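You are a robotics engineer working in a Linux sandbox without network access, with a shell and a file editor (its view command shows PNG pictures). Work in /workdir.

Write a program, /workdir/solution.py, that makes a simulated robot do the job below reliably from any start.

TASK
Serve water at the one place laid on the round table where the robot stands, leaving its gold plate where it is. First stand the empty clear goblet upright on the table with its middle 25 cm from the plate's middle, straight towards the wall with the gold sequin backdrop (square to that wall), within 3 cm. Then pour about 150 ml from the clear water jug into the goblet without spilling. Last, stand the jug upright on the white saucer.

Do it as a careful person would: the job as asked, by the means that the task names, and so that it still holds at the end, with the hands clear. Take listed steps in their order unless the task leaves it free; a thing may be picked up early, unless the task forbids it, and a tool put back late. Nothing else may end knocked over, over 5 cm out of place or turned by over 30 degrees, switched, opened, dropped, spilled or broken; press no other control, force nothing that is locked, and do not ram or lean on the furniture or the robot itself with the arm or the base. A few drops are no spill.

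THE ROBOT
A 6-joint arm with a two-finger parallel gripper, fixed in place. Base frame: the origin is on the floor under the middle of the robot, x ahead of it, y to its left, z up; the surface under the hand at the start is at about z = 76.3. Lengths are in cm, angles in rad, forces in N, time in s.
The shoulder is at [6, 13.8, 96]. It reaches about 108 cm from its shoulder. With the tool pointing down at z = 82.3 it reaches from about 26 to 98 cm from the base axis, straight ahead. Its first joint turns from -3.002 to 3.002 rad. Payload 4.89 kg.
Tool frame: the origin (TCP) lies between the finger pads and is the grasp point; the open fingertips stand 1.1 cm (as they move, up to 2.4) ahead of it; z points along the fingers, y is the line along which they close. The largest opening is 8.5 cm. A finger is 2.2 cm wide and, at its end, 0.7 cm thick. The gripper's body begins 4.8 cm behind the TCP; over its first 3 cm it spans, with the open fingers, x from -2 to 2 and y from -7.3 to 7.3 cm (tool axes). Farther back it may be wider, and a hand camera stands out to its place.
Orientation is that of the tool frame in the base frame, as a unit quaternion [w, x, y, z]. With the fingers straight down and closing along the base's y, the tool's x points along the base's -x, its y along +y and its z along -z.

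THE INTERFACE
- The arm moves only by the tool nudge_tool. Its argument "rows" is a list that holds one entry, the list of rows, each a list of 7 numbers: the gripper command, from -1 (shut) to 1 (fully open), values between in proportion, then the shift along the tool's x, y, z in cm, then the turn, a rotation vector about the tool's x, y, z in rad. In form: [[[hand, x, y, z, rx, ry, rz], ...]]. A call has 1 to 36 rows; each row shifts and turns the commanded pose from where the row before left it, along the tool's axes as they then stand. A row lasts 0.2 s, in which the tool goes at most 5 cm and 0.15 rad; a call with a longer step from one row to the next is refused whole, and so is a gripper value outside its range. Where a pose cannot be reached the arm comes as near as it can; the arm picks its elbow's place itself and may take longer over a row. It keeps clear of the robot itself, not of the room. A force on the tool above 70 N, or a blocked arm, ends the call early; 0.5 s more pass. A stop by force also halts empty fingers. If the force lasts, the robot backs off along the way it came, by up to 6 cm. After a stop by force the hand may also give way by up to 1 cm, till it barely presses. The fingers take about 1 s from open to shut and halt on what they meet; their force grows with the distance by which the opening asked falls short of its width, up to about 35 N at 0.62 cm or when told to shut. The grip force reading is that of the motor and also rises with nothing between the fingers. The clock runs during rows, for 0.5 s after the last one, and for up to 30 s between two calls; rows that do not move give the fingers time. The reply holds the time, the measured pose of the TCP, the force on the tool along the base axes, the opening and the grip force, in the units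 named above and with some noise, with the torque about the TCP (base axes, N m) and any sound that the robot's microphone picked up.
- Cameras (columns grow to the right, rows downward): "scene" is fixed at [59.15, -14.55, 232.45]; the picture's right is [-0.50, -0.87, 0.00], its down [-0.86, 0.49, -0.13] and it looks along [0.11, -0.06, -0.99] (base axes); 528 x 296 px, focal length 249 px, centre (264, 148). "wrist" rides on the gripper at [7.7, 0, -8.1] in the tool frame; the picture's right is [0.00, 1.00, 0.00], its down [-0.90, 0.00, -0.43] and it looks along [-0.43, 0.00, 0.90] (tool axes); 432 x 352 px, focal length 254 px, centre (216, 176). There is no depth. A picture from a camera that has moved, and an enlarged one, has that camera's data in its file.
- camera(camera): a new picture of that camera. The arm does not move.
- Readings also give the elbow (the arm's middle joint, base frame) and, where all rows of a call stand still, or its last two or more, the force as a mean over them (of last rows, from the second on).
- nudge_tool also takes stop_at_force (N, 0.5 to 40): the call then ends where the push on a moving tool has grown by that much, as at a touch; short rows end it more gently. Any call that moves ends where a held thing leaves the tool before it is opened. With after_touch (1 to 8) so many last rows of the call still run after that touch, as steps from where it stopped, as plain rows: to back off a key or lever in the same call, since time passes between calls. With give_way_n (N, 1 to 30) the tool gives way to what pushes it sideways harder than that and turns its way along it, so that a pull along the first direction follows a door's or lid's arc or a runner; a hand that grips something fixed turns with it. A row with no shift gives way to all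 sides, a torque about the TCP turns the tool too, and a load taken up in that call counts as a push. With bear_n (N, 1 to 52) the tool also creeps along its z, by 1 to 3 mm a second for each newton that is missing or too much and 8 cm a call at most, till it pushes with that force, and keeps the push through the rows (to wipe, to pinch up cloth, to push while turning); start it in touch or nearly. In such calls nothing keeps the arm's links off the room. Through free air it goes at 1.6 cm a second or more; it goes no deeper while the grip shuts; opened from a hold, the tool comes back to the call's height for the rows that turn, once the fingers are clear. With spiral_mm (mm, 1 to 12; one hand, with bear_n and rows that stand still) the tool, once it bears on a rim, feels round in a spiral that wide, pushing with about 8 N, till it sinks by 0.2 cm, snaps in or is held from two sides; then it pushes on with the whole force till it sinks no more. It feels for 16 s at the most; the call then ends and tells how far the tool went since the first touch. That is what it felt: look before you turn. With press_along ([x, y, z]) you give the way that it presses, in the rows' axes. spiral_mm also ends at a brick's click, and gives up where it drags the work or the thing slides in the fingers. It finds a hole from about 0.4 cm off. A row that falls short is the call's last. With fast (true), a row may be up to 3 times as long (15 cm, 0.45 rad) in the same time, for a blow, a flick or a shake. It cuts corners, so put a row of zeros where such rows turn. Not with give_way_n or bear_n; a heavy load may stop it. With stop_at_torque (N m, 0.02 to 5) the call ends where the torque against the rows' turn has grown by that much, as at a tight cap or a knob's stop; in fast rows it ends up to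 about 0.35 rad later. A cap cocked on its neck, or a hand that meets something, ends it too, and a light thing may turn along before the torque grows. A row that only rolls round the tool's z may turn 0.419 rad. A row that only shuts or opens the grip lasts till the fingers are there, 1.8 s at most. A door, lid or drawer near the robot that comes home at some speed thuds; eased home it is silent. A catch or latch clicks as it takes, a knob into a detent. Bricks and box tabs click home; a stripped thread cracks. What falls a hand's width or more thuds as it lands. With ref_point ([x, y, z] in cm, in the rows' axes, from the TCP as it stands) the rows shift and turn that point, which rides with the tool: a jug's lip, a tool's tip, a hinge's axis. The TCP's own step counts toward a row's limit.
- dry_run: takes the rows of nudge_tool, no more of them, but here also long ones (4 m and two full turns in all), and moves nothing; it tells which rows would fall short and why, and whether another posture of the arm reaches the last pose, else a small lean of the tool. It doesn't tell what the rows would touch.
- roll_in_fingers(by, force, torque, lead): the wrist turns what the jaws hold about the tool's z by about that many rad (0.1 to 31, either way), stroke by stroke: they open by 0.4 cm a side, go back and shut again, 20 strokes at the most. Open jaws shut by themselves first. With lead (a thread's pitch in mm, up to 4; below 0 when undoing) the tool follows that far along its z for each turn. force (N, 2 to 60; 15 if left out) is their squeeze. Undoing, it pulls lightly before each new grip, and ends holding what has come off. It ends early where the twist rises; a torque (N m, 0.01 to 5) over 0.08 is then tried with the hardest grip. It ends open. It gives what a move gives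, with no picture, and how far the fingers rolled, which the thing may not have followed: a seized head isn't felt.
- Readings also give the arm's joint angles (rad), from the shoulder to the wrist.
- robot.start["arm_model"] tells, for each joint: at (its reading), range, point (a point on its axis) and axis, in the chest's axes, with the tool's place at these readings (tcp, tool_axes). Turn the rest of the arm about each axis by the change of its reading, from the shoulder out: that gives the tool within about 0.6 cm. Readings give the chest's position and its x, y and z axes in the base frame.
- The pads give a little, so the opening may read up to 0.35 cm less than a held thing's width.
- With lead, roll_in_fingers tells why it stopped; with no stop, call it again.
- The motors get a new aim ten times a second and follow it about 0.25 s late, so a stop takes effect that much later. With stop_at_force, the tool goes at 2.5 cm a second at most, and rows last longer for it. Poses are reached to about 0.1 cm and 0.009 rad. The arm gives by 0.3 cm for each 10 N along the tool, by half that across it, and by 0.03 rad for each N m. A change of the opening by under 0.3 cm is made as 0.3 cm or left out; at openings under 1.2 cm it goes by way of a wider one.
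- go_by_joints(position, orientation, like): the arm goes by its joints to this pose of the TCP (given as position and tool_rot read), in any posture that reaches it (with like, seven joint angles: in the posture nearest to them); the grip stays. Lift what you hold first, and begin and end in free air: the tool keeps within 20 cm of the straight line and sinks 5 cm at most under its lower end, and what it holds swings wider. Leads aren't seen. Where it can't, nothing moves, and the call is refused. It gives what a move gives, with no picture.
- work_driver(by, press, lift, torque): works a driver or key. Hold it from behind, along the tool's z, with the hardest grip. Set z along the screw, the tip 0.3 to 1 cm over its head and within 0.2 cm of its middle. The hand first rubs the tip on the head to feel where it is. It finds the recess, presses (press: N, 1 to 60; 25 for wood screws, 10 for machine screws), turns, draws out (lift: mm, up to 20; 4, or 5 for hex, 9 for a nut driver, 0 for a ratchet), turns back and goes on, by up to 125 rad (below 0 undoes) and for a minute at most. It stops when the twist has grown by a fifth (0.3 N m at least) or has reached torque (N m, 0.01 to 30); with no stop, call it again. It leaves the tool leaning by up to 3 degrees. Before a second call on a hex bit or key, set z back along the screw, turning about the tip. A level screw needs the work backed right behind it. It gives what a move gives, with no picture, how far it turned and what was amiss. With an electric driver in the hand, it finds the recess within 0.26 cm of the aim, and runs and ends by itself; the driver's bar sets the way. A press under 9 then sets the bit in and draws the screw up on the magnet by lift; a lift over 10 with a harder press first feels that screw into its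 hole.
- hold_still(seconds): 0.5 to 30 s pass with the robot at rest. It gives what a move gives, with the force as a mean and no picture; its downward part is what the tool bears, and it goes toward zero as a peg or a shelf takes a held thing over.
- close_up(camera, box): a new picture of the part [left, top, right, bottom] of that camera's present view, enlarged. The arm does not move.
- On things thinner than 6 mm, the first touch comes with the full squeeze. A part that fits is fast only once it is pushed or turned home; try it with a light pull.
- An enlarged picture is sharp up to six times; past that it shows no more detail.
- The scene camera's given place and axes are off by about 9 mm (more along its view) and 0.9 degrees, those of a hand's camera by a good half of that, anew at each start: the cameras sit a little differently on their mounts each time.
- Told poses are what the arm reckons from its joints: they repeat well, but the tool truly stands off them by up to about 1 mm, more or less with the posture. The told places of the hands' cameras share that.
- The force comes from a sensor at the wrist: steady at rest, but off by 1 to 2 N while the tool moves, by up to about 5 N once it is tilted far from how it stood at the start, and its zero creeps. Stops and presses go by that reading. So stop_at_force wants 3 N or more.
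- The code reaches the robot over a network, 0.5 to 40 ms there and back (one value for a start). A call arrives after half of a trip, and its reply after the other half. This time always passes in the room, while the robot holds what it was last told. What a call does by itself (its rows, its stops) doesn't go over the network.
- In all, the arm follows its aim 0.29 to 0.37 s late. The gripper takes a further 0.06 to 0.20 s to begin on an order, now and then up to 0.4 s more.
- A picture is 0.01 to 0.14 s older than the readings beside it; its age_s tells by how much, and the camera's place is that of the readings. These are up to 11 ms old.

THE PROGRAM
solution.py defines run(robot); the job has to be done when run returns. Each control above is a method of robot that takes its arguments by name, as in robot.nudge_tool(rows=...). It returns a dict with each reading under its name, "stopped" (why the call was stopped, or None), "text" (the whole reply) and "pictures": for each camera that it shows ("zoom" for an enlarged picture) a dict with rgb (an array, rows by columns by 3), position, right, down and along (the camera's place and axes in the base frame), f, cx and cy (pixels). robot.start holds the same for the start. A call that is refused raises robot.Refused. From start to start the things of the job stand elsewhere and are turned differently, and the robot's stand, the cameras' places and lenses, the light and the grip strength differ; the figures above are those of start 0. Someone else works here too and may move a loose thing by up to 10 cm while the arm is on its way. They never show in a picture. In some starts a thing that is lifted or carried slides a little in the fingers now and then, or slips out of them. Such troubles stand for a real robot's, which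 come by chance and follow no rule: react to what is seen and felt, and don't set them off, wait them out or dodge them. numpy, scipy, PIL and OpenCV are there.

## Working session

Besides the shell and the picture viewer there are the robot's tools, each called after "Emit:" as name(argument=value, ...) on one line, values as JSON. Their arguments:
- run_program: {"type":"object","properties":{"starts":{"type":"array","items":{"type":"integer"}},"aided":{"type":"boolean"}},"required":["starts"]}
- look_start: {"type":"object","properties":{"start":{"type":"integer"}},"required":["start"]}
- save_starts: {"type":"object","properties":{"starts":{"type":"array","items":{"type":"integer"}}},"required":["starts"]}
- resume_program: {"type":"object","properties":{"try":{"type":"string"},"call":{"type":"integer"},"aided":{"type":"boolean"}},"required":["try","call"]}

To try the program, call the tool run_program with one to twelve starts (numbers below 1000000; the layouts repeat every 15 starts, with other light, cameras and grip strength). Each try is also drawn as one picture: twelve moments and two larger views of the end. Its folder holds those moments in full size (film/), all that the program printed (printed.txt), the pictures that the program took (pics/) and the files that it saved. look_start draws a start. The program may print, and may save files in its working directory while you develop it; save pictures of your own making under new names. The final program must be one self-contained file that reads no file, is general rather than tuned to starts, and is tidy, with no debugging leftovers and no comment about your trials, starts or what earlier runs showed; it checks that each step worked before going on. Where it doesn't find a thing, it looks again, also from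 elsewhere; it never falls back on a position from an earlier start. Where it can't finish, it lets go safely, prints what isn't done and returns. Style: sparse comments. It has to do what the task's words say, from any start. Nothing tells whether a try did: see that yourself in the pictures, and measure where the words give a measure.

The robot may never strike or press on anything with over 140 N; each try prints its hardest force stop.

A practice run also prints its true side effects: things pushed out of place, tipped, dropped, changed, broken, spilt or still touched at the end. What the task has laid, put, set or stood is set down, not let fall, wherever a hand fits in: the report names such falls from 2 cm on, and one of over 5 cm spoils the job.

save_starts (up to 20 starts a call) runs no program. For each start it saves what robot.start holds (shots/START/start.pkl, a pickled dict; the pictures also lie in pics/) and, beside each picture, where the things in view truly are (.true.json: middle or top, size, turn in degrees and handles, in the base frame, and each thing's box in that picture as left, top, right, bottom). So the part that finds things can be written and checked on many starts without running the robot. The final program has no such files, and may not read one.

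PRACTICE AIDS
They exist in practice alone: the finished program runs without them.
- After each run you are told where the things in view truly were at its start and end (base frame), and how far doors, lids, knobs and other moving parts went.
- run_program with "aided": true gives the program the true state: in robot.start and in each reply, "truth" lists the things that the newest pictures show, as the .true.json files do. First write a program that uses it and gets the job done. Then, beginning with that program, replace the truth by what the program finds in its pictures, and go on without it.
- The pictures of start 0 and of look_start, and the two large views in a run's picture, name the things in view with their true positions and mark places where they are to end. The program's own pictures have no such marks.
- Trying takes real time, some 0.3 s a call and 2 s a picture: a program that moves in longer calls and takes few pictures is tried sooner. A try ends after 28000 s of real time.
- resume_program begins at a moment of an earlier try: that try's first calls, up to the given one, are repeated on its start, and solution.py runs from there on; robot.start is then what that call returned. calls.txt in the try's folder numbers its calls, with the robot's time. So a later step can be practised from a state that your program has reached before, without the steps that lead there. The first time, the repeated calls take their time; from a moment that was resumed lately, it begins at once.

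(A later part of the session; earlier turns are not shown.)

```bash
cd /workdir; for s in 4; do echo "== $s"; cut -c1-170 runs/018_start$s/log.txt | grep -v "as was asked"; done; for s in 3 5 6 7 9 10; do echo "== $s"; grep -E "take jug|extra|MOVED|Trouble|False|not seen" runs/018_start$s/log.txt| cut -c1-170;  grep -v "as was asked" runs/018_start$s/log.txt | tail -4| cut -c1-170; done
```

```text
== 4
[2 t=6] swing [-1.01 -0.17  1.61 -0.12 -0.27 -0.48] [-0.  0. -0.  0. -0.  0.] [-0.01 -0.05  0.05]
[12 t=19] survey -89.3 [ 27.7  -50.89   0.     0.  ] [ 55.99 -39.86   0.     0.  ] [ 0.39 -0.05  0.  ] [ 0.2   0.1  -0.12]
[16 t=25] inspect plate [ 27.49 -50.96   0.     0.  ] err [ 27.49 -50.96   0.     0.  ]
[20 t=30] inspect goblet [ 48.03 -77.15   0.     0.  ] err [ 0.03 -0.15  0.  ]
[24 t=33] in_place goblet True [ 0.03 -0.15  0.  ]
[27 t=37] in_place goblet True [ 0.03 -0.15  0.  ]
[30 t=44] follow 7.84 20.8 [0.2, 0.8, -0.6]
[33 t=45] watch_load goblet w 7.84 F [0.07, 0.78, -0.36] vs planned [-0.13 -0.01 -0.13] [-0.4 -0.1] tilt 0.1 roll -0.2 ERR [ 0.06 -0.14  0.1 ] tilt 0 0 yaw 118
[33 t=45] take goblet   -1 7.84
[34 t=49] follow 7.58 20.5 [0.7, 0.3, 1.2]
[37 t=50] watch_load goblet w 7.58 F [0.49, 0.42, 1.54] vs planned [ 1.91  0.36 -0.36] [-0.3  3.2] tilt 3.6 roll 6.8 ERR [0.74 0.62 2.39] tilt 8 0 yaw 110
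[38 t=54] follow 7.55 20.1 [-2.2, 0.0, 21.9]
!!MOVED goblet [26.7, -76.4, 83.8] -166.0 [26.1, -75.4, 83.7] 175.0 0 call 42
[42 t=61] let_go
[46 t=64] inspect goblet [ 26.16 -75.62   0.     0.  ] err [ 0.06 -0.22  0.  ]
[50 t=68] inspect saucer [ 55.83 -39.99   0.     0.  ] err [ 0.03 -0.09  0.  ]
[54 t=73] inspect jug [ 73.81 -56.44   0.05   0.  ] err [-0.09 -0.03  0.06]
ine 1136, in serve
    self.take(plan_pouring(self.things), self.things["jug"])
    ~~~~~~~~~^^^^^^^^^^^^^^^^^^^^^^^^^^^^^^^^^^^^^^^^^^^^^^^
  File "solution.py", line 1188, in g
    try:r=f(self,*a,**k)
          ~^^^^^^^^^^^^^
  File "solution.py", line 1068, in take
    arm, name = self.arm, hold.NAME
                          ^^^^^^^^^
AttributeError: 'NoneType' object has no attribute 'NAME'

== 3
    arm, name = self.arm, hold.NAME
                          ^^^^^^^^^
AttributeError: 'NoneType' object has no attribute 'NAME'

== 5
    arm, name = self.arm, hold.NAME
                          ^^^^^^^^^
AttributeError: 'NoneType' object has no attribute 'NAME'

== 6
    arm, name = self.arm, hold.NAME
                          ^^^^^^^^^
AttributeError: 'NoneType' object has no attribute 'NAME'

== 7
    arm, name = self.arm, hold.NAME
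                          ^^^^^^^^^
AttributeError: 'NoneType' object has no attribute 'NAME'

== 9
    arm, name = self.arm, hold.NAME
                          ^^^^^^^^^
AttributeError: 'NoneType' object has no attribute 'NAME'

== 10
    arm, name = self.arm, hold.NAME
                          ^^^^^^^^^
AttributeError: 'NoneType' object has no attribute 'NAME'
```

```bash
cd /workdir && ls && wc -l src/* && cat mk.sh && cat src/a_core.py src/b_things.py
```

```text
data.py
ed.py
k0.py
k1.py
k10.py
k11.py
k2.py
k3.py
k4.py
k5.py
k6.py
k7.py
k8.py
k9.py
lay.py
lib.py
mk.sh
mont.py
old
pics
rect.py
runs
shots
solution.py
src
start0
summ.py
t.py
t2.py
  197 src/a_core.py
   24 src/b_things.py
  256 src/c_plan.py
  109 src/d_arm.py
   69 src/dev.py
  105 src/e_view.py
   56 src/f_outline.py
   88 src/g_fit.py
  133 src/h_eyes.py
  177 src/j_job.py
   32 src/x1.py
   17 src/x2.py
    7 src/x3.py
   29 src/x4.py
   17 src/x5.py
 1316 total
cd /workdir; cat src/[a-k]_*.py > lib.py
if [ "$1" = final ]; then cp lib.py solution.py; else cat lib.py src/dev.py ${1:+src/$1.py} > solution.py; fi; python3 -c "import solution"
"""Serve water: stand the goblet beyond the plate, pour 150 ml into it, stand the jug on the saucer.

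Lengths are in cm, angles in rad, volumes in ml. A pose is a pair (position, rotation matrix).
The place of an upright thing is (x, y, yaw, height of its foot over the table).
"""
from collections import namedtuple
from itertools import chain, groupby, islice

import cv2
import numpy as np
from scipy.ndimage import gaussian_filter1d
from scipy.optimize import least_squares
from scipy.spatial.transform import Rotation

TABLE = 76.3
GOBLET_FROM_PLATE = 25.0
SERVING = 150.0
UP = np.array([0.0, 0.0, 1.0])


class Trouble(Exception):
    """A step did not work."""


# ---------------------------------------------------------------- geometry

def rx(a):
    c, s = np.cos(a), np.sin(a)
    return np.array([[1, 0, 0], [0, c, -s], [0, s, c]])


def ry(a):
    c, s = np.cos(a), np.sin(a)
    return np.array([[c, 0, s], [0, 1, 0], [-s, 0, c]])


def rz(a):
    c, s = np.cos(a), np.sin(a)
    return np.array([[c, -s, 0], [s, c, 0], [0, 0, 1]])


def rotation(vector):
    return Rotation.from_rotvec(vector).as_matrix()


def rotvec(matrix):
    return Rotation.from_matrix(matrix).as_rotvec()


def wrap(angle):
    return (angle + np.pi) % (2 * np.pi) - np.pi


def norm(v):
    return np.linalg.norm(v, axis=-1)


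def heading(angle):
    return np.array([np.cos(angle), np.sin(angle)])


def bearing(v):
    return np.arctan2(v[1], v[0])


def over(place, height=0.0):
    return np.array([place[0], place[1], TABLE + height])


def pointing(azimuth, pitch):
    """Tool orientation with z along the azimuth, pitched down, and the camera on top."""
    return rz(azimuth) @ ry(pitch) @ np.array([[0, 0, 1], [0, -1, 0], [1, 0, 0.0]])


def compose(a, b):
    return a[0] + a[1] @ b[0], a[1] @ b[1]


def inverse(a):
    return -a[1].T @ a[0], a[1].T


def apply(pose, points):
    return pose[0] + points @ pose[1].T


def standing(place, lift=0.0):
    return over(place, place[3] + lift), rz(place[2])


def turned(place, yaw):
    return np.array([*place[:2], yaw, place[3]])


def apart(a, b):
    return norm(a[:2] - b[:2])


def ring(radius, height, count=72):
    a = np.linspace(0, 2 * np.pi, count, endpoint=False)
    return np.column_stack([radius * np.cos(a), radius * np.sin(a), np.full(count, height)])


def segment_gap(points, a, b):
    t = np.clip((points - a) @ (b - a) / ((b - a) @ (b - a)), 0, 1)
    return norm(points - a - t[:, None] * (b - a))


def cylinder_gap(points, place, radius, low, high):
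    out = norm(points[:, :2] - place[:2]) - radius
    off = np.abs(points[:, 2] - TABLE - (low + high) / 2) - (high - low) / 2
    return np.hypot(np.maximum(out, 0), np.maximum(off, 0)) + np.minimum(np.maximum(out, off), 0)


# ---------------------------------------------------------------- the arm's model

SHOULDER = np.array([6.0, 0.0, 96.0])
UPPER_ARM, FOREARM, WRIST_SIDE, WRIST_LINK, HAND = 42.5, 39.2, 13.4, 10.0, 24.2
TOOL_AT_ZERO = np.array([[-1, 0, 0], [0, 0, 1], [0, 1, 0.0]])
JOINT_LOW = np.array([-2.85, -1.55, 0.25, -1.05, -2.85, -2.95])
JOINT_HIGH = np.array([2.85, 1.85, 2.76, 4.66, 2.85, 2.95])
FULL_OPENING = 8.5
MAST = np.array([-14.0, -16.0])
HAND_BALLS = np.array([
    [0, 4.6, 0, 1.5], [0, -4.6, 0, 1.5], [0, 4.8, -2.8, 1.8], [0, -4.8, -2.8, 1.8],
    [0, 4.8, -6.3, 2.8], [0, -4.8, -6.3, 2.8], [0, 0, -6.5, 2.6], [7.7, 0, -9.3, 3.3],
    [4.5, 0, -11, 2.5], [0, 0, -10.5, 4.2], [0, 0, -14.5, 4.4], [0, 0, -19, 4.6],
    [0, 0, -24.2, 5.0], [0, 0, -27, 4.8]])


def joint_places(q):
    """Shoulder, both sides of the elbow, the forearm's end, both wrist joints, and the tool's axes."""
    turn = rz(q[0])
    wrist = turn @ ry(q[1] + q[2] - q[3])
    side = turn[:, 1]
    elbow = SHOULDER + UPPER_ARM * turn @ ry(q[1])[:, 2]
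    end = elbow + FOREARM * turn @ ry(q[1] + q[2])[:, 2]
    bend = end + WRIST_SIDE * side
    places = (SHOULDER + 13.8 * side, elbow + 13.8 * side, elbow, end, bend, bend + WRIST_LINK * wrist[:, 0])
    return places, wrist @ rx(-q[4]) @ ry(q[5]) @ TOOL_AT_ZERO


def tool_pose(q):
    places, axes = joint_places(q)
    return places[-1] + HAND * axes[:, 2], axes


def joints_for(pose, flip):
    """Joint angles for a tool pose, with the wrist bent to the side flip (1 or -1), or None."""
    centre = pose[0] - HAND * pose[1][:, 2] - SHOULDER
    reach = norm(centre[:2])
    if reach < WRIST_SIDE + 4:
        return None
    base = bearing(centre) - np.arcsin(WRIST_SIDE / reach)
    m = rz(-base) @ pose[1] @ TOOL_AT_ZERO.T
    if abs(m[1, 1]) > 0.97:
        return None
    pitch = np.arctan2(-flip * m[0, 1], -flip * m[2, 1])
    end = rz(-base) @ centre - WRIST_LINK * ry(pitch)[:, 0]
    c = (end[0] ** 2 + end[2] ** 2 - UPPER_ARM ** 2 - FOREARM ** 2) / (2 * UPPER_ARM * FOREARM)
    if abs(c) > 1:
        return None
    elbow = np.arccos(c)
    lift = np.arctan2(end[0], end[2]) - np.arctan2(FOREARM * np.sin(elbow), UPPER_ARM + FOREARM * c)
    q = np.array([base, lift, elbow, wrap(lift + elbow - pitch - 1.8) + 1.8,
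                  flip * np.arccos(m[1, 1]), np.arctan2(-flip * m[1, 0], flip * m[1, 2])])
    return q if np.all((q > JOINT_LOW) & (q < JOINT_HIGH)) else None


def moved_balls(pose, balls):
    return np.column_stack([apply(pose, balls[:, :3]), balls[:, 3]])


def ball_row(a, b, radius, shares):
    shares = np.asarray(shares)[:, None]
    return np.column_stack([a + shares * (b - a), np.full(len(shares), radius)])


def arm_balls(q, load=None):
    """Balls that cover the arm and its load, and their least gap to the robot itself."""
    (shoulder, upper, elbow, end, bend, wrist), axes = joint_places(q)
    hand = HAND_BALLS if load is None else np.vstack([load, HAND_BALLS])
    hand = moved_balls((wrist + HAND * axes[:, 2], axes), hand)
    outer = np.vstack([hand, ball_row(end, bend, 4.8, [-0.25, 0.1, 0.5]), ball_row(bend, wrist, 4.8, [-0.3, 0.2])])
    balls = np.vstack([outer, ball_row(elbow, end, 5.2, np.linspace(0.15, 0.9, 6)),
                       ball_row(shoulder, upper, 6.5, np.linspace(0.3, 0.85, 4)),
                       ball_row(elbow, upper, 7.2, [0, 0.55, 1.1])])
    gaps = [segment_gap(hand[:-2, :3], elbow, end) - hand[:-2, 3] - 4.6,
            segment_gap(hand[:-4, :3], 1.25 * end - 0.25 * bend, bend) - hand[:-4, 3] - 5.0,
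            segment_gap(outer[:, :3], shoulder, upper) - outer[:, 3] - 6.5,
            cylinder_gap(outer[:, :3], SHOULDER, 9, -80, 28) - outer[:, 3],
            cylinder_gap(outer[:, :3], np.zeros(2), 25, -80, 5) - outer[:, 3],
            cylinder_gap(balls[:, :3], MAST, 9.5, -80, 80) - balls[:, 3],
            cylinder_gap(balls[:, :3], MAST, 16, 72, 100) - balls[:, 3]]
    return balls, min(gap.min() for gap in gaps)


# ---------------------------------------------------------------- the things' shapes
# Each in its own frame, with the origin under its middle. The jug's x points to its handle.

SAUCER_SEAT = 1.2
GOBLET_HEIGHT, BOWL_WIDEST = 14.8, 10.8
JUG_HEIGHT = 21.0
JUG_LIP, JUG_TOE = np.array([-6.35, 0.0, 20.9]), np.array([-5.3, 0.0, 0.0])
HANDLE_GRIP, HANDLE_SLOPE = np.array([9.9, 0.0, 11.0]), 0.33
HANDLE_LINE = np.array([[4.7, 0, 17.8], [6.8, 0, 18.7], [9.0, 0, 17.7], [10.1, 0, 15.7], [10.3, 0, 13.6],
                        [9.9, 0, 11.0], [9.0, 0, 8.4], [7.8, 0, 6.3], [6.2, 0, 5.3]])
JUG_BALLS = np.vstack(
    [np.column_stack([ring(r - 2, z, 10), np.full(10, 2.2)])
     for r, z in ((5.9, 1.8), (6.0, 5), (5.8, 8.5), (5.4, 12), (4.9, 16), (5.0, 19.4))]
    + [np.column_stack([HANDLE_LINE, np.full(len(HANDLE_LINE), 1.4)]), [[-5.6, 0, 20.4, 0.9]]])
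GOBLET_BALLS = np.array([[0, 0, 5.3, 3.3], [0, 0, 10, 4.2], [0, 0, 13, 4.3]])
FRAME_CORNERS = np.array([[-16, 0, 113], [-37.3, 0, 58], [-14.7, 0, 1], [14.7, 0, 1], [37.3, 0, 58], [16, 0, 113]])
BULK = {"plate": [(16.7, 0, 1.8)], "saucer": [(7.5, 0, 2.0)], "goblet": [(4.0, 0, GOBLET_HEIGHT)],
        "jug": [(6.0, 0, JUG_HEIGHT + 1)], "stand": [(19, 0, 0.6), (19, 23, 45), (27, 44, 70)]}


def seat(saucer):
    return np.array([*saucer[:3], SAUCER_SEAT])
```

```bash
cd /workdir && cat src/c_plan.py src/d_arm.py
```

```text
# ---------------------------------------------------------------- planning

CARRY_TILT, READY_TILT, FULL_TILT = 0.7, 0.8, 1.5


def room_gap(balls, things):
    points = balls[:, :3]
    gaps = [points[:, 2] - TABLE]
    for name, place in things.items():
        gaps += [cylinder_gap(points, place, *size) for size in BULK[name]]
        if name == "stand":
            corners = apply(standing(place), FRAME_CORNERS)
            gaps += [segment_gap(points, a, b) - 1.3 for a, b in zip(corners, corners[1:])]
        if name == "jug":
            gaps.append(segment_gap(points, *apply(standing(place), np.array([[7, 0, 7], [8.4, 0, 16.6]]))) - 3)
    return (np.min(gaps, axis=0) - balls[:, 3]).min()


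def clearance(q, things, load=None):
    if q is None:
        return -np.inf
    balls, own_gap = arm_balls(q, load)
    return room_gap(balls, things) if own_gap > 0 else own_gap


def without(things, *names):
    return {name: place for name, place in things.items() if name not in names}


def between(a, b, step):
    count = int(np.ceil(norm((b - a) / step))) or 1
    return a + np.arange(1, count + 1)[:, None] / count * (b - a)


def along(way, step):
    return [state for a, b in zip(way, way[1:]) for state in between(a, b, step)]


def best_first(options):
    return sorted(options, key=lambda option: -option[0])


def first_found(results):
    return next(filter(None, results), None)


def find_way(start, goal, free, low, high, step, tries, may_turn=lambda state: True):
    """Corners of a short free way through a box of states (RRT-connect), or None."""
    def open_way(a, b):
        return all(free(state) for state in rng.permutation(between(a, b, step)))

    def grow(tree, aim, most):
        way = min(tree, key=lambda w: norm((w[-1] - aim) / step))
        last = None
        for state in between(way[-1], aim, step)[:most]:
            if not free(state):
                break
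            if may_turn(state):
                last = state
        if last is None:
            return None
        tree.append(way + [last])
        return tree[-1]

    rng = np.random.default_rng(0)
    if open_way(start, goal):
        return [start, goal]
    trees = [[start]], [[goal]]
    for turn in range(tries):
        one = grow(trees[turn % 2], rng.uniform(low, high), 12)
        other = one and grow(trees[1 - turn % 2], one[-1], None)
        if other and np.allclose(one[-1], other[-1]):
            way = (one + other[-2::-1])[::-1 if turn % 2 else 1]
            break
    else:
        return None
    for _ in range(3):
        way = [way[0], *filter(may_turn, along(way, 4 * step)[:-1]), way[-1]]
        kept = [0]
        while kept[-1] < len(way) - 1:
            i = kept[-1]
            kept.append(next((j for j in range(len(way) - 1, i + 1, -1) if open_way(way[i], way[j])), i + 1))
        way = [way[i] for i in reversed(kept)]
    return way[::-1]


def backed_off(pose, distance):
    return pose[0] - distance * pose[1][:, 2], pose[1]


class Hold:
    """One way to hold a thing, and the ways along which it can then be carried.

    The grip is the tool's pose in the thing's frame. The thing's state is the place (x, y, z) of its pivot,
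    its yaw and its tilt.
    """

    STEP = np.array([2, 2, 2, 0.08, 0.08])

    def __init__(self, grip, flip, merit):
        self.planned = self.grip = grip
        self.flip, self.merit = flip, merit

    def pose(self, state):
        axes = rz(state[3]) @ ry(-state[4])
        return state[:3] - axes @ self.PIVOT, axes

    def state(self, pose):
        axes = pose[1]
        return np.array([*apply(pose, self.PIVOT), bearing(axes[:, 1]) - np.pi / 2, np.arctan2(axes[2, 0], axes[2, 2])])

    def tool(self, state):
        return compose(self.pose(state), self.grip)

    def held(self, tool):
        return compose(tool, inverse(self.grip))

    def joints(self, state):
        return joints_for(self.tool(state), self.flip)

    def gap(self, state, things, distance=0.0):
        """The room for the arm and the thing, with the hand that far from its grip."""
        grip = backed_off(self.grip, distance)
        return clearance(joints_for(compose(self.pose(state), grip), self.flip), without(things, self.NAME),
                         moved_balls(inverse(grip), self.BALLS))

    def standing_gap(self, place, things):
        """The room as the arm takes the thing from the place or leaves it there."""
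        states = self.rising(place)
        things = without(things, "saucer") if place[3] else things
        least = min(self.gap(states[0], things, distance) for distance in np.linspace(0, self.APPROACH, 3))
        return least if least < 0 else min(least, *(self.gap(state, things) for state in states[::-2]))

    def turns_to(self, start, goal):
        """The goal with its yaw counted so that the wrist gets there without passing a joint's end."""
        turn = wrap(goal[3] - start[3])
        for whole in (turn, turn - 2 * np.pi * np.sign(turn)):
            goal = np.array([*goal[:3], start[3] + whole, goal[4]])
            joints = [q for q in map(self.joints, np.linspace(start, goal, 14)) if q is not None]
            if len(joints) > 1 and np.abs(np.diff(joints, axis=0)).max() < 2.5:
                return goal
        return None

    def way(self, start, goal, things):
        def free(state):
            margin = min(3.0, *(gap + 0.2 * norm((state - end) / self.STEP) for end, gap in ends))
            return self.gap(state, things) > margin

        if self.joints(goal) is None:
            return None
        ends = [(state, self.gap(state, things) - 0.3) for state in (start, goal)]
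        low = np.minimum(start, goal) - [20, 20, 0, 0.6, 0]
        high = np.maximum(start, goal) + [20, 20, 20, 0.6, 0]
        return find_way(start, goal, free, low, high, self.STEP, 500)

    def way_to_stand(self, start, place, things):
        """A way to just over the place, ending at the yaw that suits the arm best."""
        options = []
        for yaw in start[3] + np.arange(-np.pi, np.pi, np.pi / 24):
            place = turned(place, yaw)
            room = self.standing_gap(place, things)
            goal = self.turns_to(start, self.rising(place)[-1]) if room > 0 else None
            if goal is not None:
                options.append((min(room, 3) - 0.6 * abs(goal[3] - start[3]), goal))
        return first_found(self.way(start, goal, things) for _, goal in best_first(options)[:8])


class BowlHold(Hold):
    """From the side, round the widest part of the goblet, so that it hangs from the fingers."""

    NAME, PIVOT, BALLS = "goblet", np.zeros(3), GOBLET_BALLS
    OPENING, WIDTHS, APPROACH, FEEL_FROM = FULL_OPENING, (7.0, 8.2), 10.0, 0.9

    def __init__(self, pitch, flip):
        super().__init__((BOWL_WIDEST * UP, pointing(0, pitch)), flip, -3 * pitch)

    def rising(self, place):
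        return [self.state(standing(place, lift)) for lift in (0, 2.5)]


class HandleHold(Hold):
    """From one side of the jug, with a finger through its handle. The steeper, the firmer."""

    NAME, PIVOT, BALLS = "jug", JUG_LIP, JUG_BALLS
    OPENING, WIDTHS, APPROACH, FEEL_FROM = 3.6, (1.0, 3.0), 8.0, 0.2

    def __init__(self, side, pitch, flip):
        axes = ry(HANDLE_SLOPE) @ pointing(side * np.pi / 2, pitch)
        super().__init__((HANDLE_GRIP + 0.2 * axes[:, 2], axes), flip, 5 * pitch)
        self.side, self.pitch = side, pitch

    def rising(self, place):
        """Upright, the jug would lever the fingers open: it is rolled onto its toe and carried leaning."""
        toe = apply(standing(place), JUG_TOE)
        states = []
        for tilt, lift in [(tilt, 0) for tilt in np.linspace(0, CARRY_TILT - 0.1, 6)] + [(CARRY_TILT, 5)]:
            axes = rz(place[2]) @ ry(-tilt)
            states.append(self.state((toe + lift * UP - axes @ JUG_TOE, axes)))
        return states


def handle_holds():
    return [HandleHold(side, pitch, flip) for side in (1, -1) for pitch in np.arange(0.4, 0.91, 0.1) for flip in (1, -1)]


def plan_moving(name, goal, things):
    """The best hold for moving a thing to the goal, and the thing's place with the yaw that it is taken at."""
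    place = things[name]
    if name == "jug":
        choices = [(hold, place, 0) for hold in handle_holds()]
    else:
        choices = [(BowlHold(pitch, flip), turned(place, bearing(place[:2] - SHOULDER[:2]) + turn), 0.5 * abs(turn))
                   for pitch in (0.25, 0.35) for flip in (-1, 1) for turn in np.arange(-1.6, 1.7, 0.2)]
    rooms = [hold.standing_gap(start, things) for hold, start, _ in choices]
    options = [(min(room, 3) + hold.merit - cost, hold, start)
               for room, (hold, start, cost) in zip(rooms, choices) if room > 0.3]
    for _, hold, start in best_first(options)[:8]:
        if hold.way_to_stand(hold.rising(start)[-1], goal, things):
            return hold, start
    raise Trouble(f"there is no way to move the {name}")


def pouring_state(goblet, yaw, tilt):
    height = GOBLET_HEIGHT + np.interp(tilt, [0.6, 1.05], [5.5, 2.8])
    return np.array([*over(goblet[:2] + 0.8 * heading(yaw), height), yaw, tilt])


def pouring_options(hold, start, things):
    """The states from which the jug can pour into the goblet, each with its merit."""
    options = []
    for yaw in start[3] + np.arange(-np.pi, np.pi, 0.1):
        room = np.inf
        for tilt in np.linspace(FULL_TILT, READY_TILT, 5):
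            if room > 0.5:
                room = min(room, hold.gap(pouring_state(things["goblet"], yaw, tilt), without(things, "goblet")))
        goal = hold.turns_to(start, pouring_state(things["goblet"], yaw, READY_TILT)) if room > 0.5 else None
        if goal is not None:
            options.append((min(room, 3) - 0.4 * abs(goal[3] - start[3]), goal))
    return options


def plan_pouring(things):
    """The best hold on the jug for pouring and then standing it on the saucer, or None."""
    options = []
    for hold in handle_holds():
        start = hold.rising(things["jug"])[-1]
        room = hold.standing_gap(things["jug"], things)
        if room > 0.3:
            options += [(merit + min(room, 3) + hold.merit, hold, start, goal)
                        for merit, goal in best_first(pouring_options(hold, start, things))[:2]]
    for _, hold, start, goal in best_first(options)[:12]:
        if hold.way(start, goal, things) and hold.way_to_stand(goal, seat(things["saucer"]), things):
            return hold
    return None


# ---------------------------------------------------------------- moving

JOINT_STEP = np.array([0.03, 0.03, 0.04, 0.06, 0.07, 0.14])


class Arm:
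    """Moves the tool along given poses and keeps the newest readings."""

    def __init__(self, robot):
        self.robot = robot
        self.opening = FULL_OPENING
        self.read(robot.start)
        self.aim = self.pose

    def read(self, reply):
        w, x, y, z = reply["tool_rot"]
        self.reply = reply
        self.pose = np.array(reply["position"], float), Rotation.from_quat([x, y, z, w]).as_matrix()
        self.joints = np.delete(reply["joint angles"], 2)
        self.width = reply["gripper_width"]

    def send(self, poses, **options):
        """One row for each pose. Returns whether a touch that was asked for ended the move."""
        hand = 2 * self.opening / FULL_OPENING - 1
        for first in range(0, len(poses), 36):
            rows = []
            for pose in poses[first:first + 36]:
                shift, turn = compose(inverse(self.aim), pose)
                rows.append([float(v) for v in (hand, *shift, *rotvec(turn))])
                self.aim = pose
            self.read(self.robot.nudge_tool(rows=[rows], **options))
            stopped = self.reply["stopped"]
            shift, turn = compose(inverse(self.aim), self.pose)
            if stopped or (first + 36 >= len(poses) and (norm(shift) > 1.5 or norm(rotvec(turn)) > 0.12)):
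                self.aim = self.pose
                if stopped and "as was asked" in stopped:
                    return True
                raise Trouble(stopped or "the arm fell short of its aim")
        return False

    def trace(self, poses, speed, **options):
        """Follows closely spaced poses at speed (cm a row), easing in and out."""
        places = np.array([pose[0] for pose in poses])
        axes = np.array([pose[1] for pose in poses])
        turns = rotvec(axes[:-1].transpose(0, 2, 1) @ axes[1:])
        costs = np.maximum(norm(np.diff(places, axis=0)), 32 * norm(turns)) / speed + 1e-9
        count = int(np.ceil(costs.sum())) + 2
        pace = np.minimum(np.minimum(np.arange(count), np.arange(count)[::-1]) + 1, 3)
        marks = np.interp(np.cumsum(pace) / pace.sum() * costs.sum(), np.cumsum([0, *costs]), range(len(poses)))
        rows = []
        for mark in marks:
            i = min(int(mark), len(turns) - 1)
            share = mark - i
            rows.append((places[i] + share * (places[i + 1] - places[i]), axes[i] @ rotation(share * turns[i])))
        return self.send(rows, **options)

    def line(self, pose, speed=2.0, **options):
        return self.trace([self.aim, pose], speed, **options)

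    def shift(self, by, speed=1.0, **options):
        return self.line((self.aim[0] + by, self.aim[1]), speed, **options)

    def grip(self, opening):
        self.opening = opening
        self.send([self.aim] * 3)

    def rest(self, seconds=0.5):
        """Waits, and returns the mean force."""
        self.read(self.robot.hold_still(seconds=seconds))
        return np.array(self.reply["mean force"])

    def travel(self, goal, things):
        """Takes the empty hand to the joint angles goal, clear of all things."""
        def free(q):
            margin = min(4.0, *(gap + 0.25 * norm((q - end) / JOINT_STEP) for end, gap in ends))
            return clearance(q, things) > margin

        def bent(q):
            return abs(q[4]) > 0.25

        ends = [(q, clearance(q, things) - 0.3) for q in (self.joints, goal)]
        low = np.maximum(np.minimum(self.joints, goal) - 0.7, JOINT_LOW)
        high = np.minimum(np.maximum(self.joints, goal) + 0.7, JOINT_HIGH)
        way = find_way(self.joints, goal, free, low, high, JOINT_STEP, 1500, may_turn=bent)
        if way is None:
            raise Trouble("there is no free way for the arm")
        # A straight wrist leaves the posture open, so those stretches are crossed by the joints.
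        for number, (is_bent, stretch) in enumerate(groupby(along(way, JOINT_STEP / 2), bent)):
            if is_bent:
                stretch = list(stretch)
                if number:
                    self.swing(stretch[0])
                self.trace([self.aim] + [tool_pose(q) for q in stretch], 3.5)
        self.rest()
        if np.abs(self.joints - goal).max() > 0.15:
            raise Trouble("the arm did not reach its posture")

    def swing(self, q):
        position, axes = tool_pose(q)
        try:
            self.read(self.robot.go_by_joints(position=position.tolist(), like=np.insert(q, 2, 0).tolist(),
                                              orientation=np.roll(Rotation.from_matrix(axes).as_quat(), 1).tolist()))
        except self.robot.Refused as refusal:
            raise Trouble(str(refusal)) from refusal
        self.aim = self.pose
        if self.reply["stopped"] or np.abs(self.joints - q).max() > 0.15:
            raise Trouble(self.reply["stopped"] or "the arm did not reach its posture")
```

```bash
cd /workdir && cat src/h_eyes.py src/j_job.py
```

```text
# ---------------------------------------------------------------- keeping track of the things

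MOUNT_DOUBT = {"wrist": [0.5] * 3 + [0.007] * 3, "scene": [0.6, 0.6, 1.0] + [0.012] * 3}
SURE_SUPPORT = {"plate": 0.5, "saucer": 0.65, "goblet": 0.5, "jug": 0.62}


class Eyes:
    """Finds the things, and learns from them how the two cameras sit on their mounts."""

    def __init__(self, robot):
        self.robot = robot
        self.mounts = {camera: np.zeros(6) for camera in MOUNT_DOUBT}
        self.error = {"wrist": 1.6, "scene": 9.0}
        self.first = {camera: View(robot.start["pictures"][camera], camera, self.mounts) for camera in MOUNT_DOUBT}
        self.things = {}
        self.records = []
        self.stand_views = []

    def picture(self, camera="wrist"):
        view = View(self.robot.camera(camera=camera)["pictures"][camera], camera, self.mounts)
        if "stand" in self.things and view.shows(over(self.things["stand"])):
            self.stand_views.append(view)
        return view

    def enlarged(self, target, radius):
        """The scene camera's picture of a ball round the target."""
        scene = self.first["scene"]
        half = scene.size * min(1.15 * radius * scene.scale(target) / scene.size[1], 0.5)
        middle = np.clip(scene.project(target), half, scene.size - half)
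        box = [float(edge) for edge in (*(middle - half), *(middle + half))]
        return View(self.robot.close_up(camera="scene", box=box)["pictures"]["zoom"], "scene", self.mounts)

    def both(self, target, radius):
        return [self.picture(), self.enlarged(target, radius)]

    def refit_stand(self, reach, turn):
        stand = self.things["stand"]
        if self.stand_views:
            match, place = match_stand(self.stand_views, stand, reach, reach / 12, stand[2] + np.linspace(-turn, turn, 13))
            if match > 0.3:
                self.things["stand"] = place

    def confirms(self, name, views):
        """Whether a view shows the thing where it is noted, if only in part."""
        known = self.things[name]
        points = apply(standing(known), outline_points(name))
        for view in views:
            framed = view.shows(points).mean()
            if framed > 0.3:
                place, support, _ = sight(view, name, known)
                if support > SURE_SUPPORT[name] * framed and apart(place, known) < 0.6:
                    return True
        return False

    def held_pose(self, name, expected, pivot):
        """The pose of a thing that may have turned about the pivot or slid a little, or None if it isn't seen."""
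        def pose_of(values):
            turn = rotation(values[3:])
            return pivot + values[:3] + turn @ (expected[0] - pivot), turn @ expected[1]

        views = self.both(apply(expected, OUTLINES[name][0].curve.mean(axis=0)), 14)
        doubt = np.array([0.3] * 3 + [0.1] * 3)
        rng = np.random.default_rng(0)
        values = np.zeros(6)
        for spread in (1, 0.3, 0.1):
            guesses = values + spread * doubt * rng.normal(size=(1500, 6))
            poses = [pose_of(guess) for guess in guesses]
            darkness = sum(line_darkness(view, name, poses) for view in views)
            values = guesses[np.argmax(darkness * np.exp(-0.01 * norm(guesses / doubt) ** 2))]
        values, sightings = fit_outlines(views, name, pose_of, np.zeros(6), 0.4 * doubt, values)
        if max(sighting.support(pose_of(values)) for sighting in sightings) < 0.7 * SURE_SUPPORT[name]:
            return None
        return pose_of(values)

    def find(self, name, views, near, reach, witnesses=1):
        """Looks for a thing within reach of a place. Notes its place if enough of the views show it."""
        step = 0.4 if name == "plate" else 0.2
        grid = level_grid(near, reach, step, 0)[..., :2]
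        matches = [votes(view, name, near, reach, step) for view in views]
        errors = [self.error[view.camera] for view in views]
        total = sum(0.2 * match + cv2.dilate(match, np.ones((2 * int(error / step) + 1,) * 2))
                    for match, error in zip(matches, errors))
        candidates = []
        for peak in peaks(total, 3, int(3 / step)):
            seen = []
            for view, match, error in zip(views, matches, errors):
                spot = grid[next(peaks(match - (norm(grid - grid[peak]) > 1.5 * error), 1, 1))]
                place, support, sighting = sight(view, name, np.array([*spot, 0, near[3]]))
                if support > 0.8 * SURE_SUPPORT[name] and apart(place, spot) < 1.5:
                    seen.append((support, place, sighting))
            candidates.append(seen)
        seen = max(candidates, key=lambda seen: sum(entry[0] for entry in seen))
        if len(seen) < witnesses or max(entry[0] for entry in seen) < SURE_SUPPORT[name]:
            return False
        place = max(seen, key=lambda entry: entry[0] / self.error[entry[2].view.camera])[1]
        self.note(name, place, [s for _, p, s in seen if abs(wrap(p[2] - place[2])) < 0.12])
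        return True

    def note(self, name, place, sightings):
        def misfit(x):
            pose = standing(place + [*x * freedom(name), 0])
            return np.concatenate([s.misfit(pose) / self.error[s.view.camera] for s in sightings] + [x])

        place = self.things[name] = place + [*least_squares(misfit, np.zeros(3)).x * freedom(name), 0]
        error = min(self.error[sighting.view.camera] for sighting in sightings)
        for known, old, earlier in self.records:
            if known == name and apart(old, place) < error and abs(wrap(old[2] - place[2])) < 0.05:
                earlier += sightings
                return
        self.records.append((name, place, sightings))

    def calibrate(self, error):
        """Fits both mounts and the things' places to all sightings so far."""
        def settle(x):
            for values, new in zip(unknowns, np.split(start + x * doubt, cuts)):
                values[:] = new

        def misfit(x):
            settle(x)
            prior = np.concatenate([start[:12] / doubt[:12] + x[:12], 0.1 * x[12:]])
            return np.concatenate([0.4 * s.misfit(standing(place), most) for _, place, sightings in self.records
                                   for s in sightings] + [prior])

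        unknowns = [*self.mounts.values()] + [place[:3] for _, place, _ in self.records]
        cuts = np.cumsum([len(values) for values in unknowns])
        doubt = np.concatenate([*MOUNT_DOUBT.values()] + [freedom(name) for name, _, _ in self.records])
        for most in (200, 2):
            start = np.concatenate(unknowns)
            settle(least_squares(misfit, np.zeros(len(start)), ftol=1e-4, max_nfev=25).x)
        self.things.update({name: place for name, place, _ in self.records})
        self.error.update({s.view.camera: error for _, _, sightings in self.records for s in sightings})


# ---------------------------------------------------------------- the job

CLOSE_LOOKS = {"plate": (2, 48), "saucer": (2, 30), "goblet": (9, 28), "jug": (19, 28)}  # height, distance


class Waiter:
    def __init__(self, robot):
        self.arm, self.eyes = Arm(robot), Eyes(robot)
        self.things = self.eyes.things
        self.camera = compose(inverse(self.arm.pose), self.eyes.first["wrist"].told)
        self.wall = None
        self.hold = None
        self.served = 0.0

    # ---- looking

    def look_out(self, azimuth, pitch, height):
        """Takes a picture facing away from the robot."""
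        places = [over(SHOULDER[:2] + out * heading(azimuth + aside), height)
                  for aside in (0, 0.15, 0.3, 0.5) for out in (45, 52)]
        postures = [joints_for((place, pointing(azimuth, pitch)), -1) for place in places]
        posture = max(postures, key=lambda q: min(clearance(q, self.things), 5))
        if clearance(posture, self.things) > 0:
            self.arm.travel(posture, self.things)
        return self.eyes.picture()

    def find_stand(self):
        views = chain([self.eyes.first["scene"]], (self.look_out(turn, 0.5, 42) for turn in (0, -0.7, -1.3, 0.7, 1.4)))
        for view in views:
            match, place = match_stand([view], [0, 0], 150, 1.5, np.arange(0, np.pi, 0.06))
            if match > 0.27:
                self.things["stand"] = place
                return
        raise Trouble("the middle of the table was not found")

    def find_wall(self, ahead):
        for turn in (0.4, 0, 0.9, -0.5, 1.6, 2.4):
            self.wall = match_backdrop(self.look_out(ahead + turn, -0.35, 55))
            if self.wall is not None:
                return
        raise Trouble("the gold backdrop was not found")

    def survey(self):
        if "stand" not in self.things:
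            self.find_stand()
        stand = self.things["stand"]
        ahead = bearing(stand[:2] - SHOULDER[:2])
        views = [self.look_out(ahead + turn, 0.65, 42) for turn in (0.65, 0)]
        self.eyes.refit_stand(8, 0.16)
        self.find_wall(ahead)
        middle = np.array([*(SHOULDER[:2] + 0.62 * apart(stand, SHOULDER) * heading(ahead + 0.33)), 0, 0])
        views.append(self.eyes.enlarged(over(middle, 5), 40))
        missing = list(OUTLINES)
        for turn in (0.3, 1.0, -0.3, None):
            for name in list(missing):
                if self.eyes.find(name, views, middle, 50, witnesses=1 if name == "plate" else 2):
                    missing.remove(name)
                    self.eyes.calibrate(1.6)
            if not missing:
                return
            if turn is not None:
                views.append(self.look_out(ahead + turn, 0.8, 36))
        raise Trouble("not found: " + ", ".join(missing))

    def viewpoints(self, target, distance, pitches=(0.5, 0.8, 1.1)):
        """Postures that show the target to the wrist camera from different sides, the nearest first."""
        options = []
        for azimuth in bearing(target - SHOULDER) + np.arange(-2.8, 3.3, 0.4):
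            for pitch in pitches:
                axes = pointing(azimuth, pitch)
                pose = target - axes @ apply(self.camera, distance * np.array([0, -0.17, 0.985])), axes
                options += [(-norm((q - self.arm.joints) / JOINT_STEP), azimuth, q)
                            for q in (joints_for(pose, 1), joints_for(pose, -1)) if clearance(q, self.things) > 4]
        while options:
            _, taken, posture = best_first(options)[0]
            options = [option for option in options if abs(option[1] - taken) > 0.5]
            yield posture

    def inspect(self, name):
        """Finds a thing from close by, near where it was."""
        height, distance = CLOSE_LOOKS[name]
        for searched in (False, True):
            target = over(self.things[name], height)
            for posture in islice(self.viewpoints(target, distance), 3):
                self.arm.travel(posture, self.things)
                if self.eyes.find(name, self.eyes.both(target, 20), self.things[name], 13):
                    self.eyes.calibrate(0.8)
                    self.eyes.refit_stand(2.5, 0.05)
                    return self.things[name]
            if not searched:
                self.survey()
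        raise Trouble(f"the {name} is not to be seen")

    def in_place(self, name):
        return self.eyes.confirms(name, self.eyes.both(over(self.things[name], CLOSE_LOOKS[name][0]), 16))

    # ---- handling

    def take(self, hold, place):
        arm, name = self.arm, hold.NAME
        tool = compose(standing(place), hold.grip)
        arm.opening = hold.OPENING
        arm.travel(joints_for(backed_off(tool, hold.APPROACH), hold.flip), self.things)
        for distance in (hold.APPROACH / 2, 0):
            if not self.in_place(name):
                print("NOT CONFIRMED")
            if arm.line(backed_off(tool, distance), 0.4, stop_at_force=4):
                raise Trouble(f"the hand met something on its way to the {name}")
        arm.grip(0)
        self.hold = hold
        self.check_grip()
        self.carry(hold.rising(place), 1.0)

    def check_grip(self):
        least, most = self.hold.WIDTHS
        if not least < self.arm.width < most:
            raise Trouble(f"the {self.hold.NAME} is not in the hand")

    def watch_load(self):
        """Updates how the held thing sits in the hand."""
        arm, hold = self.arm, self.hold
        arm.rest()
        self.check_grip()
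        seen = self.eyes.held_pose(hold.NAME, hold.held(arm.pose), arm.pose[0])
        if seen is not None:
            hold.grip = compose(inverse(seen), arm.pose)

    def load_state(self):
        return self.hold.state(self.hold.held(self.arm.aim))

    def follow(self, states, speed):
        self.arm.trace([self.arm.aim] + [self.hold.tool(state) for state in along(states, Hold.STEP)], speed)

    def carry(self, way, speed=1.5):
        if way is None:
            raise Trouble(f"there is no free way for the {self.hold.NAME}")
        self.follow(way, speed)
        self.watch_load()

    def set_down(self, place):
        arm, hold = self.arm, self.hold
        self.carry(hold.way_to_stand(self.load_state(), place, self.things))
        place = turned(place, self.load_state()[3])
        self.follow([self.load_state()] + hold.rising(place + [0, 0, 0, hold.FEEL_FROM])[::-1], 0.7)
        arm.rest()
        if not arm.shift(-3 * UP, 0.1, stop_at_force=3.5):
            raise Trouble(f"the {hold.NAME} did not come to stand")
        self.things[hold.NAME] = place
        self.let_go()

    def let_go(self):
        hold, self.hold = self.hold, None
        self.arm.grip(hold.OPENING)
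        self.arm.line(backed_off(self.arm.aim, hold.APPROACH), 1.2)

    def goblet_goal(self):
        return np.array([*(self.things["plate"][:2] + GOBLET_FROM_PLATE * heading(self.wall)), 0, 0])

    def serve(self):
        self.survey()
        self.inspect("plate")
        self.inspect("goblet")
        self.take(*plan_moving("goblet", self.goblet_goal(), self.things))
        self.set_down(self.goblet_goal())
        self.inspect("goblet")
        self.inspect("saucer")
        self.inspect("jug")
        self.take(plan_pouring(self.things), self.things["jug"])
        start = self.load_state()
        ways = (self.hold.way(start, goal, self.things)
                for _, goal in best_first(pouring_options(self.hold, start, self.things))[:8])
        self.carry(next(filter(None, ways), None))
        self.in_place("goblet")
        self.pour()
        self.in_place("saucer")
        self.set_down(seat(self.things["saucer"]))
        self.inspect("jug")
```

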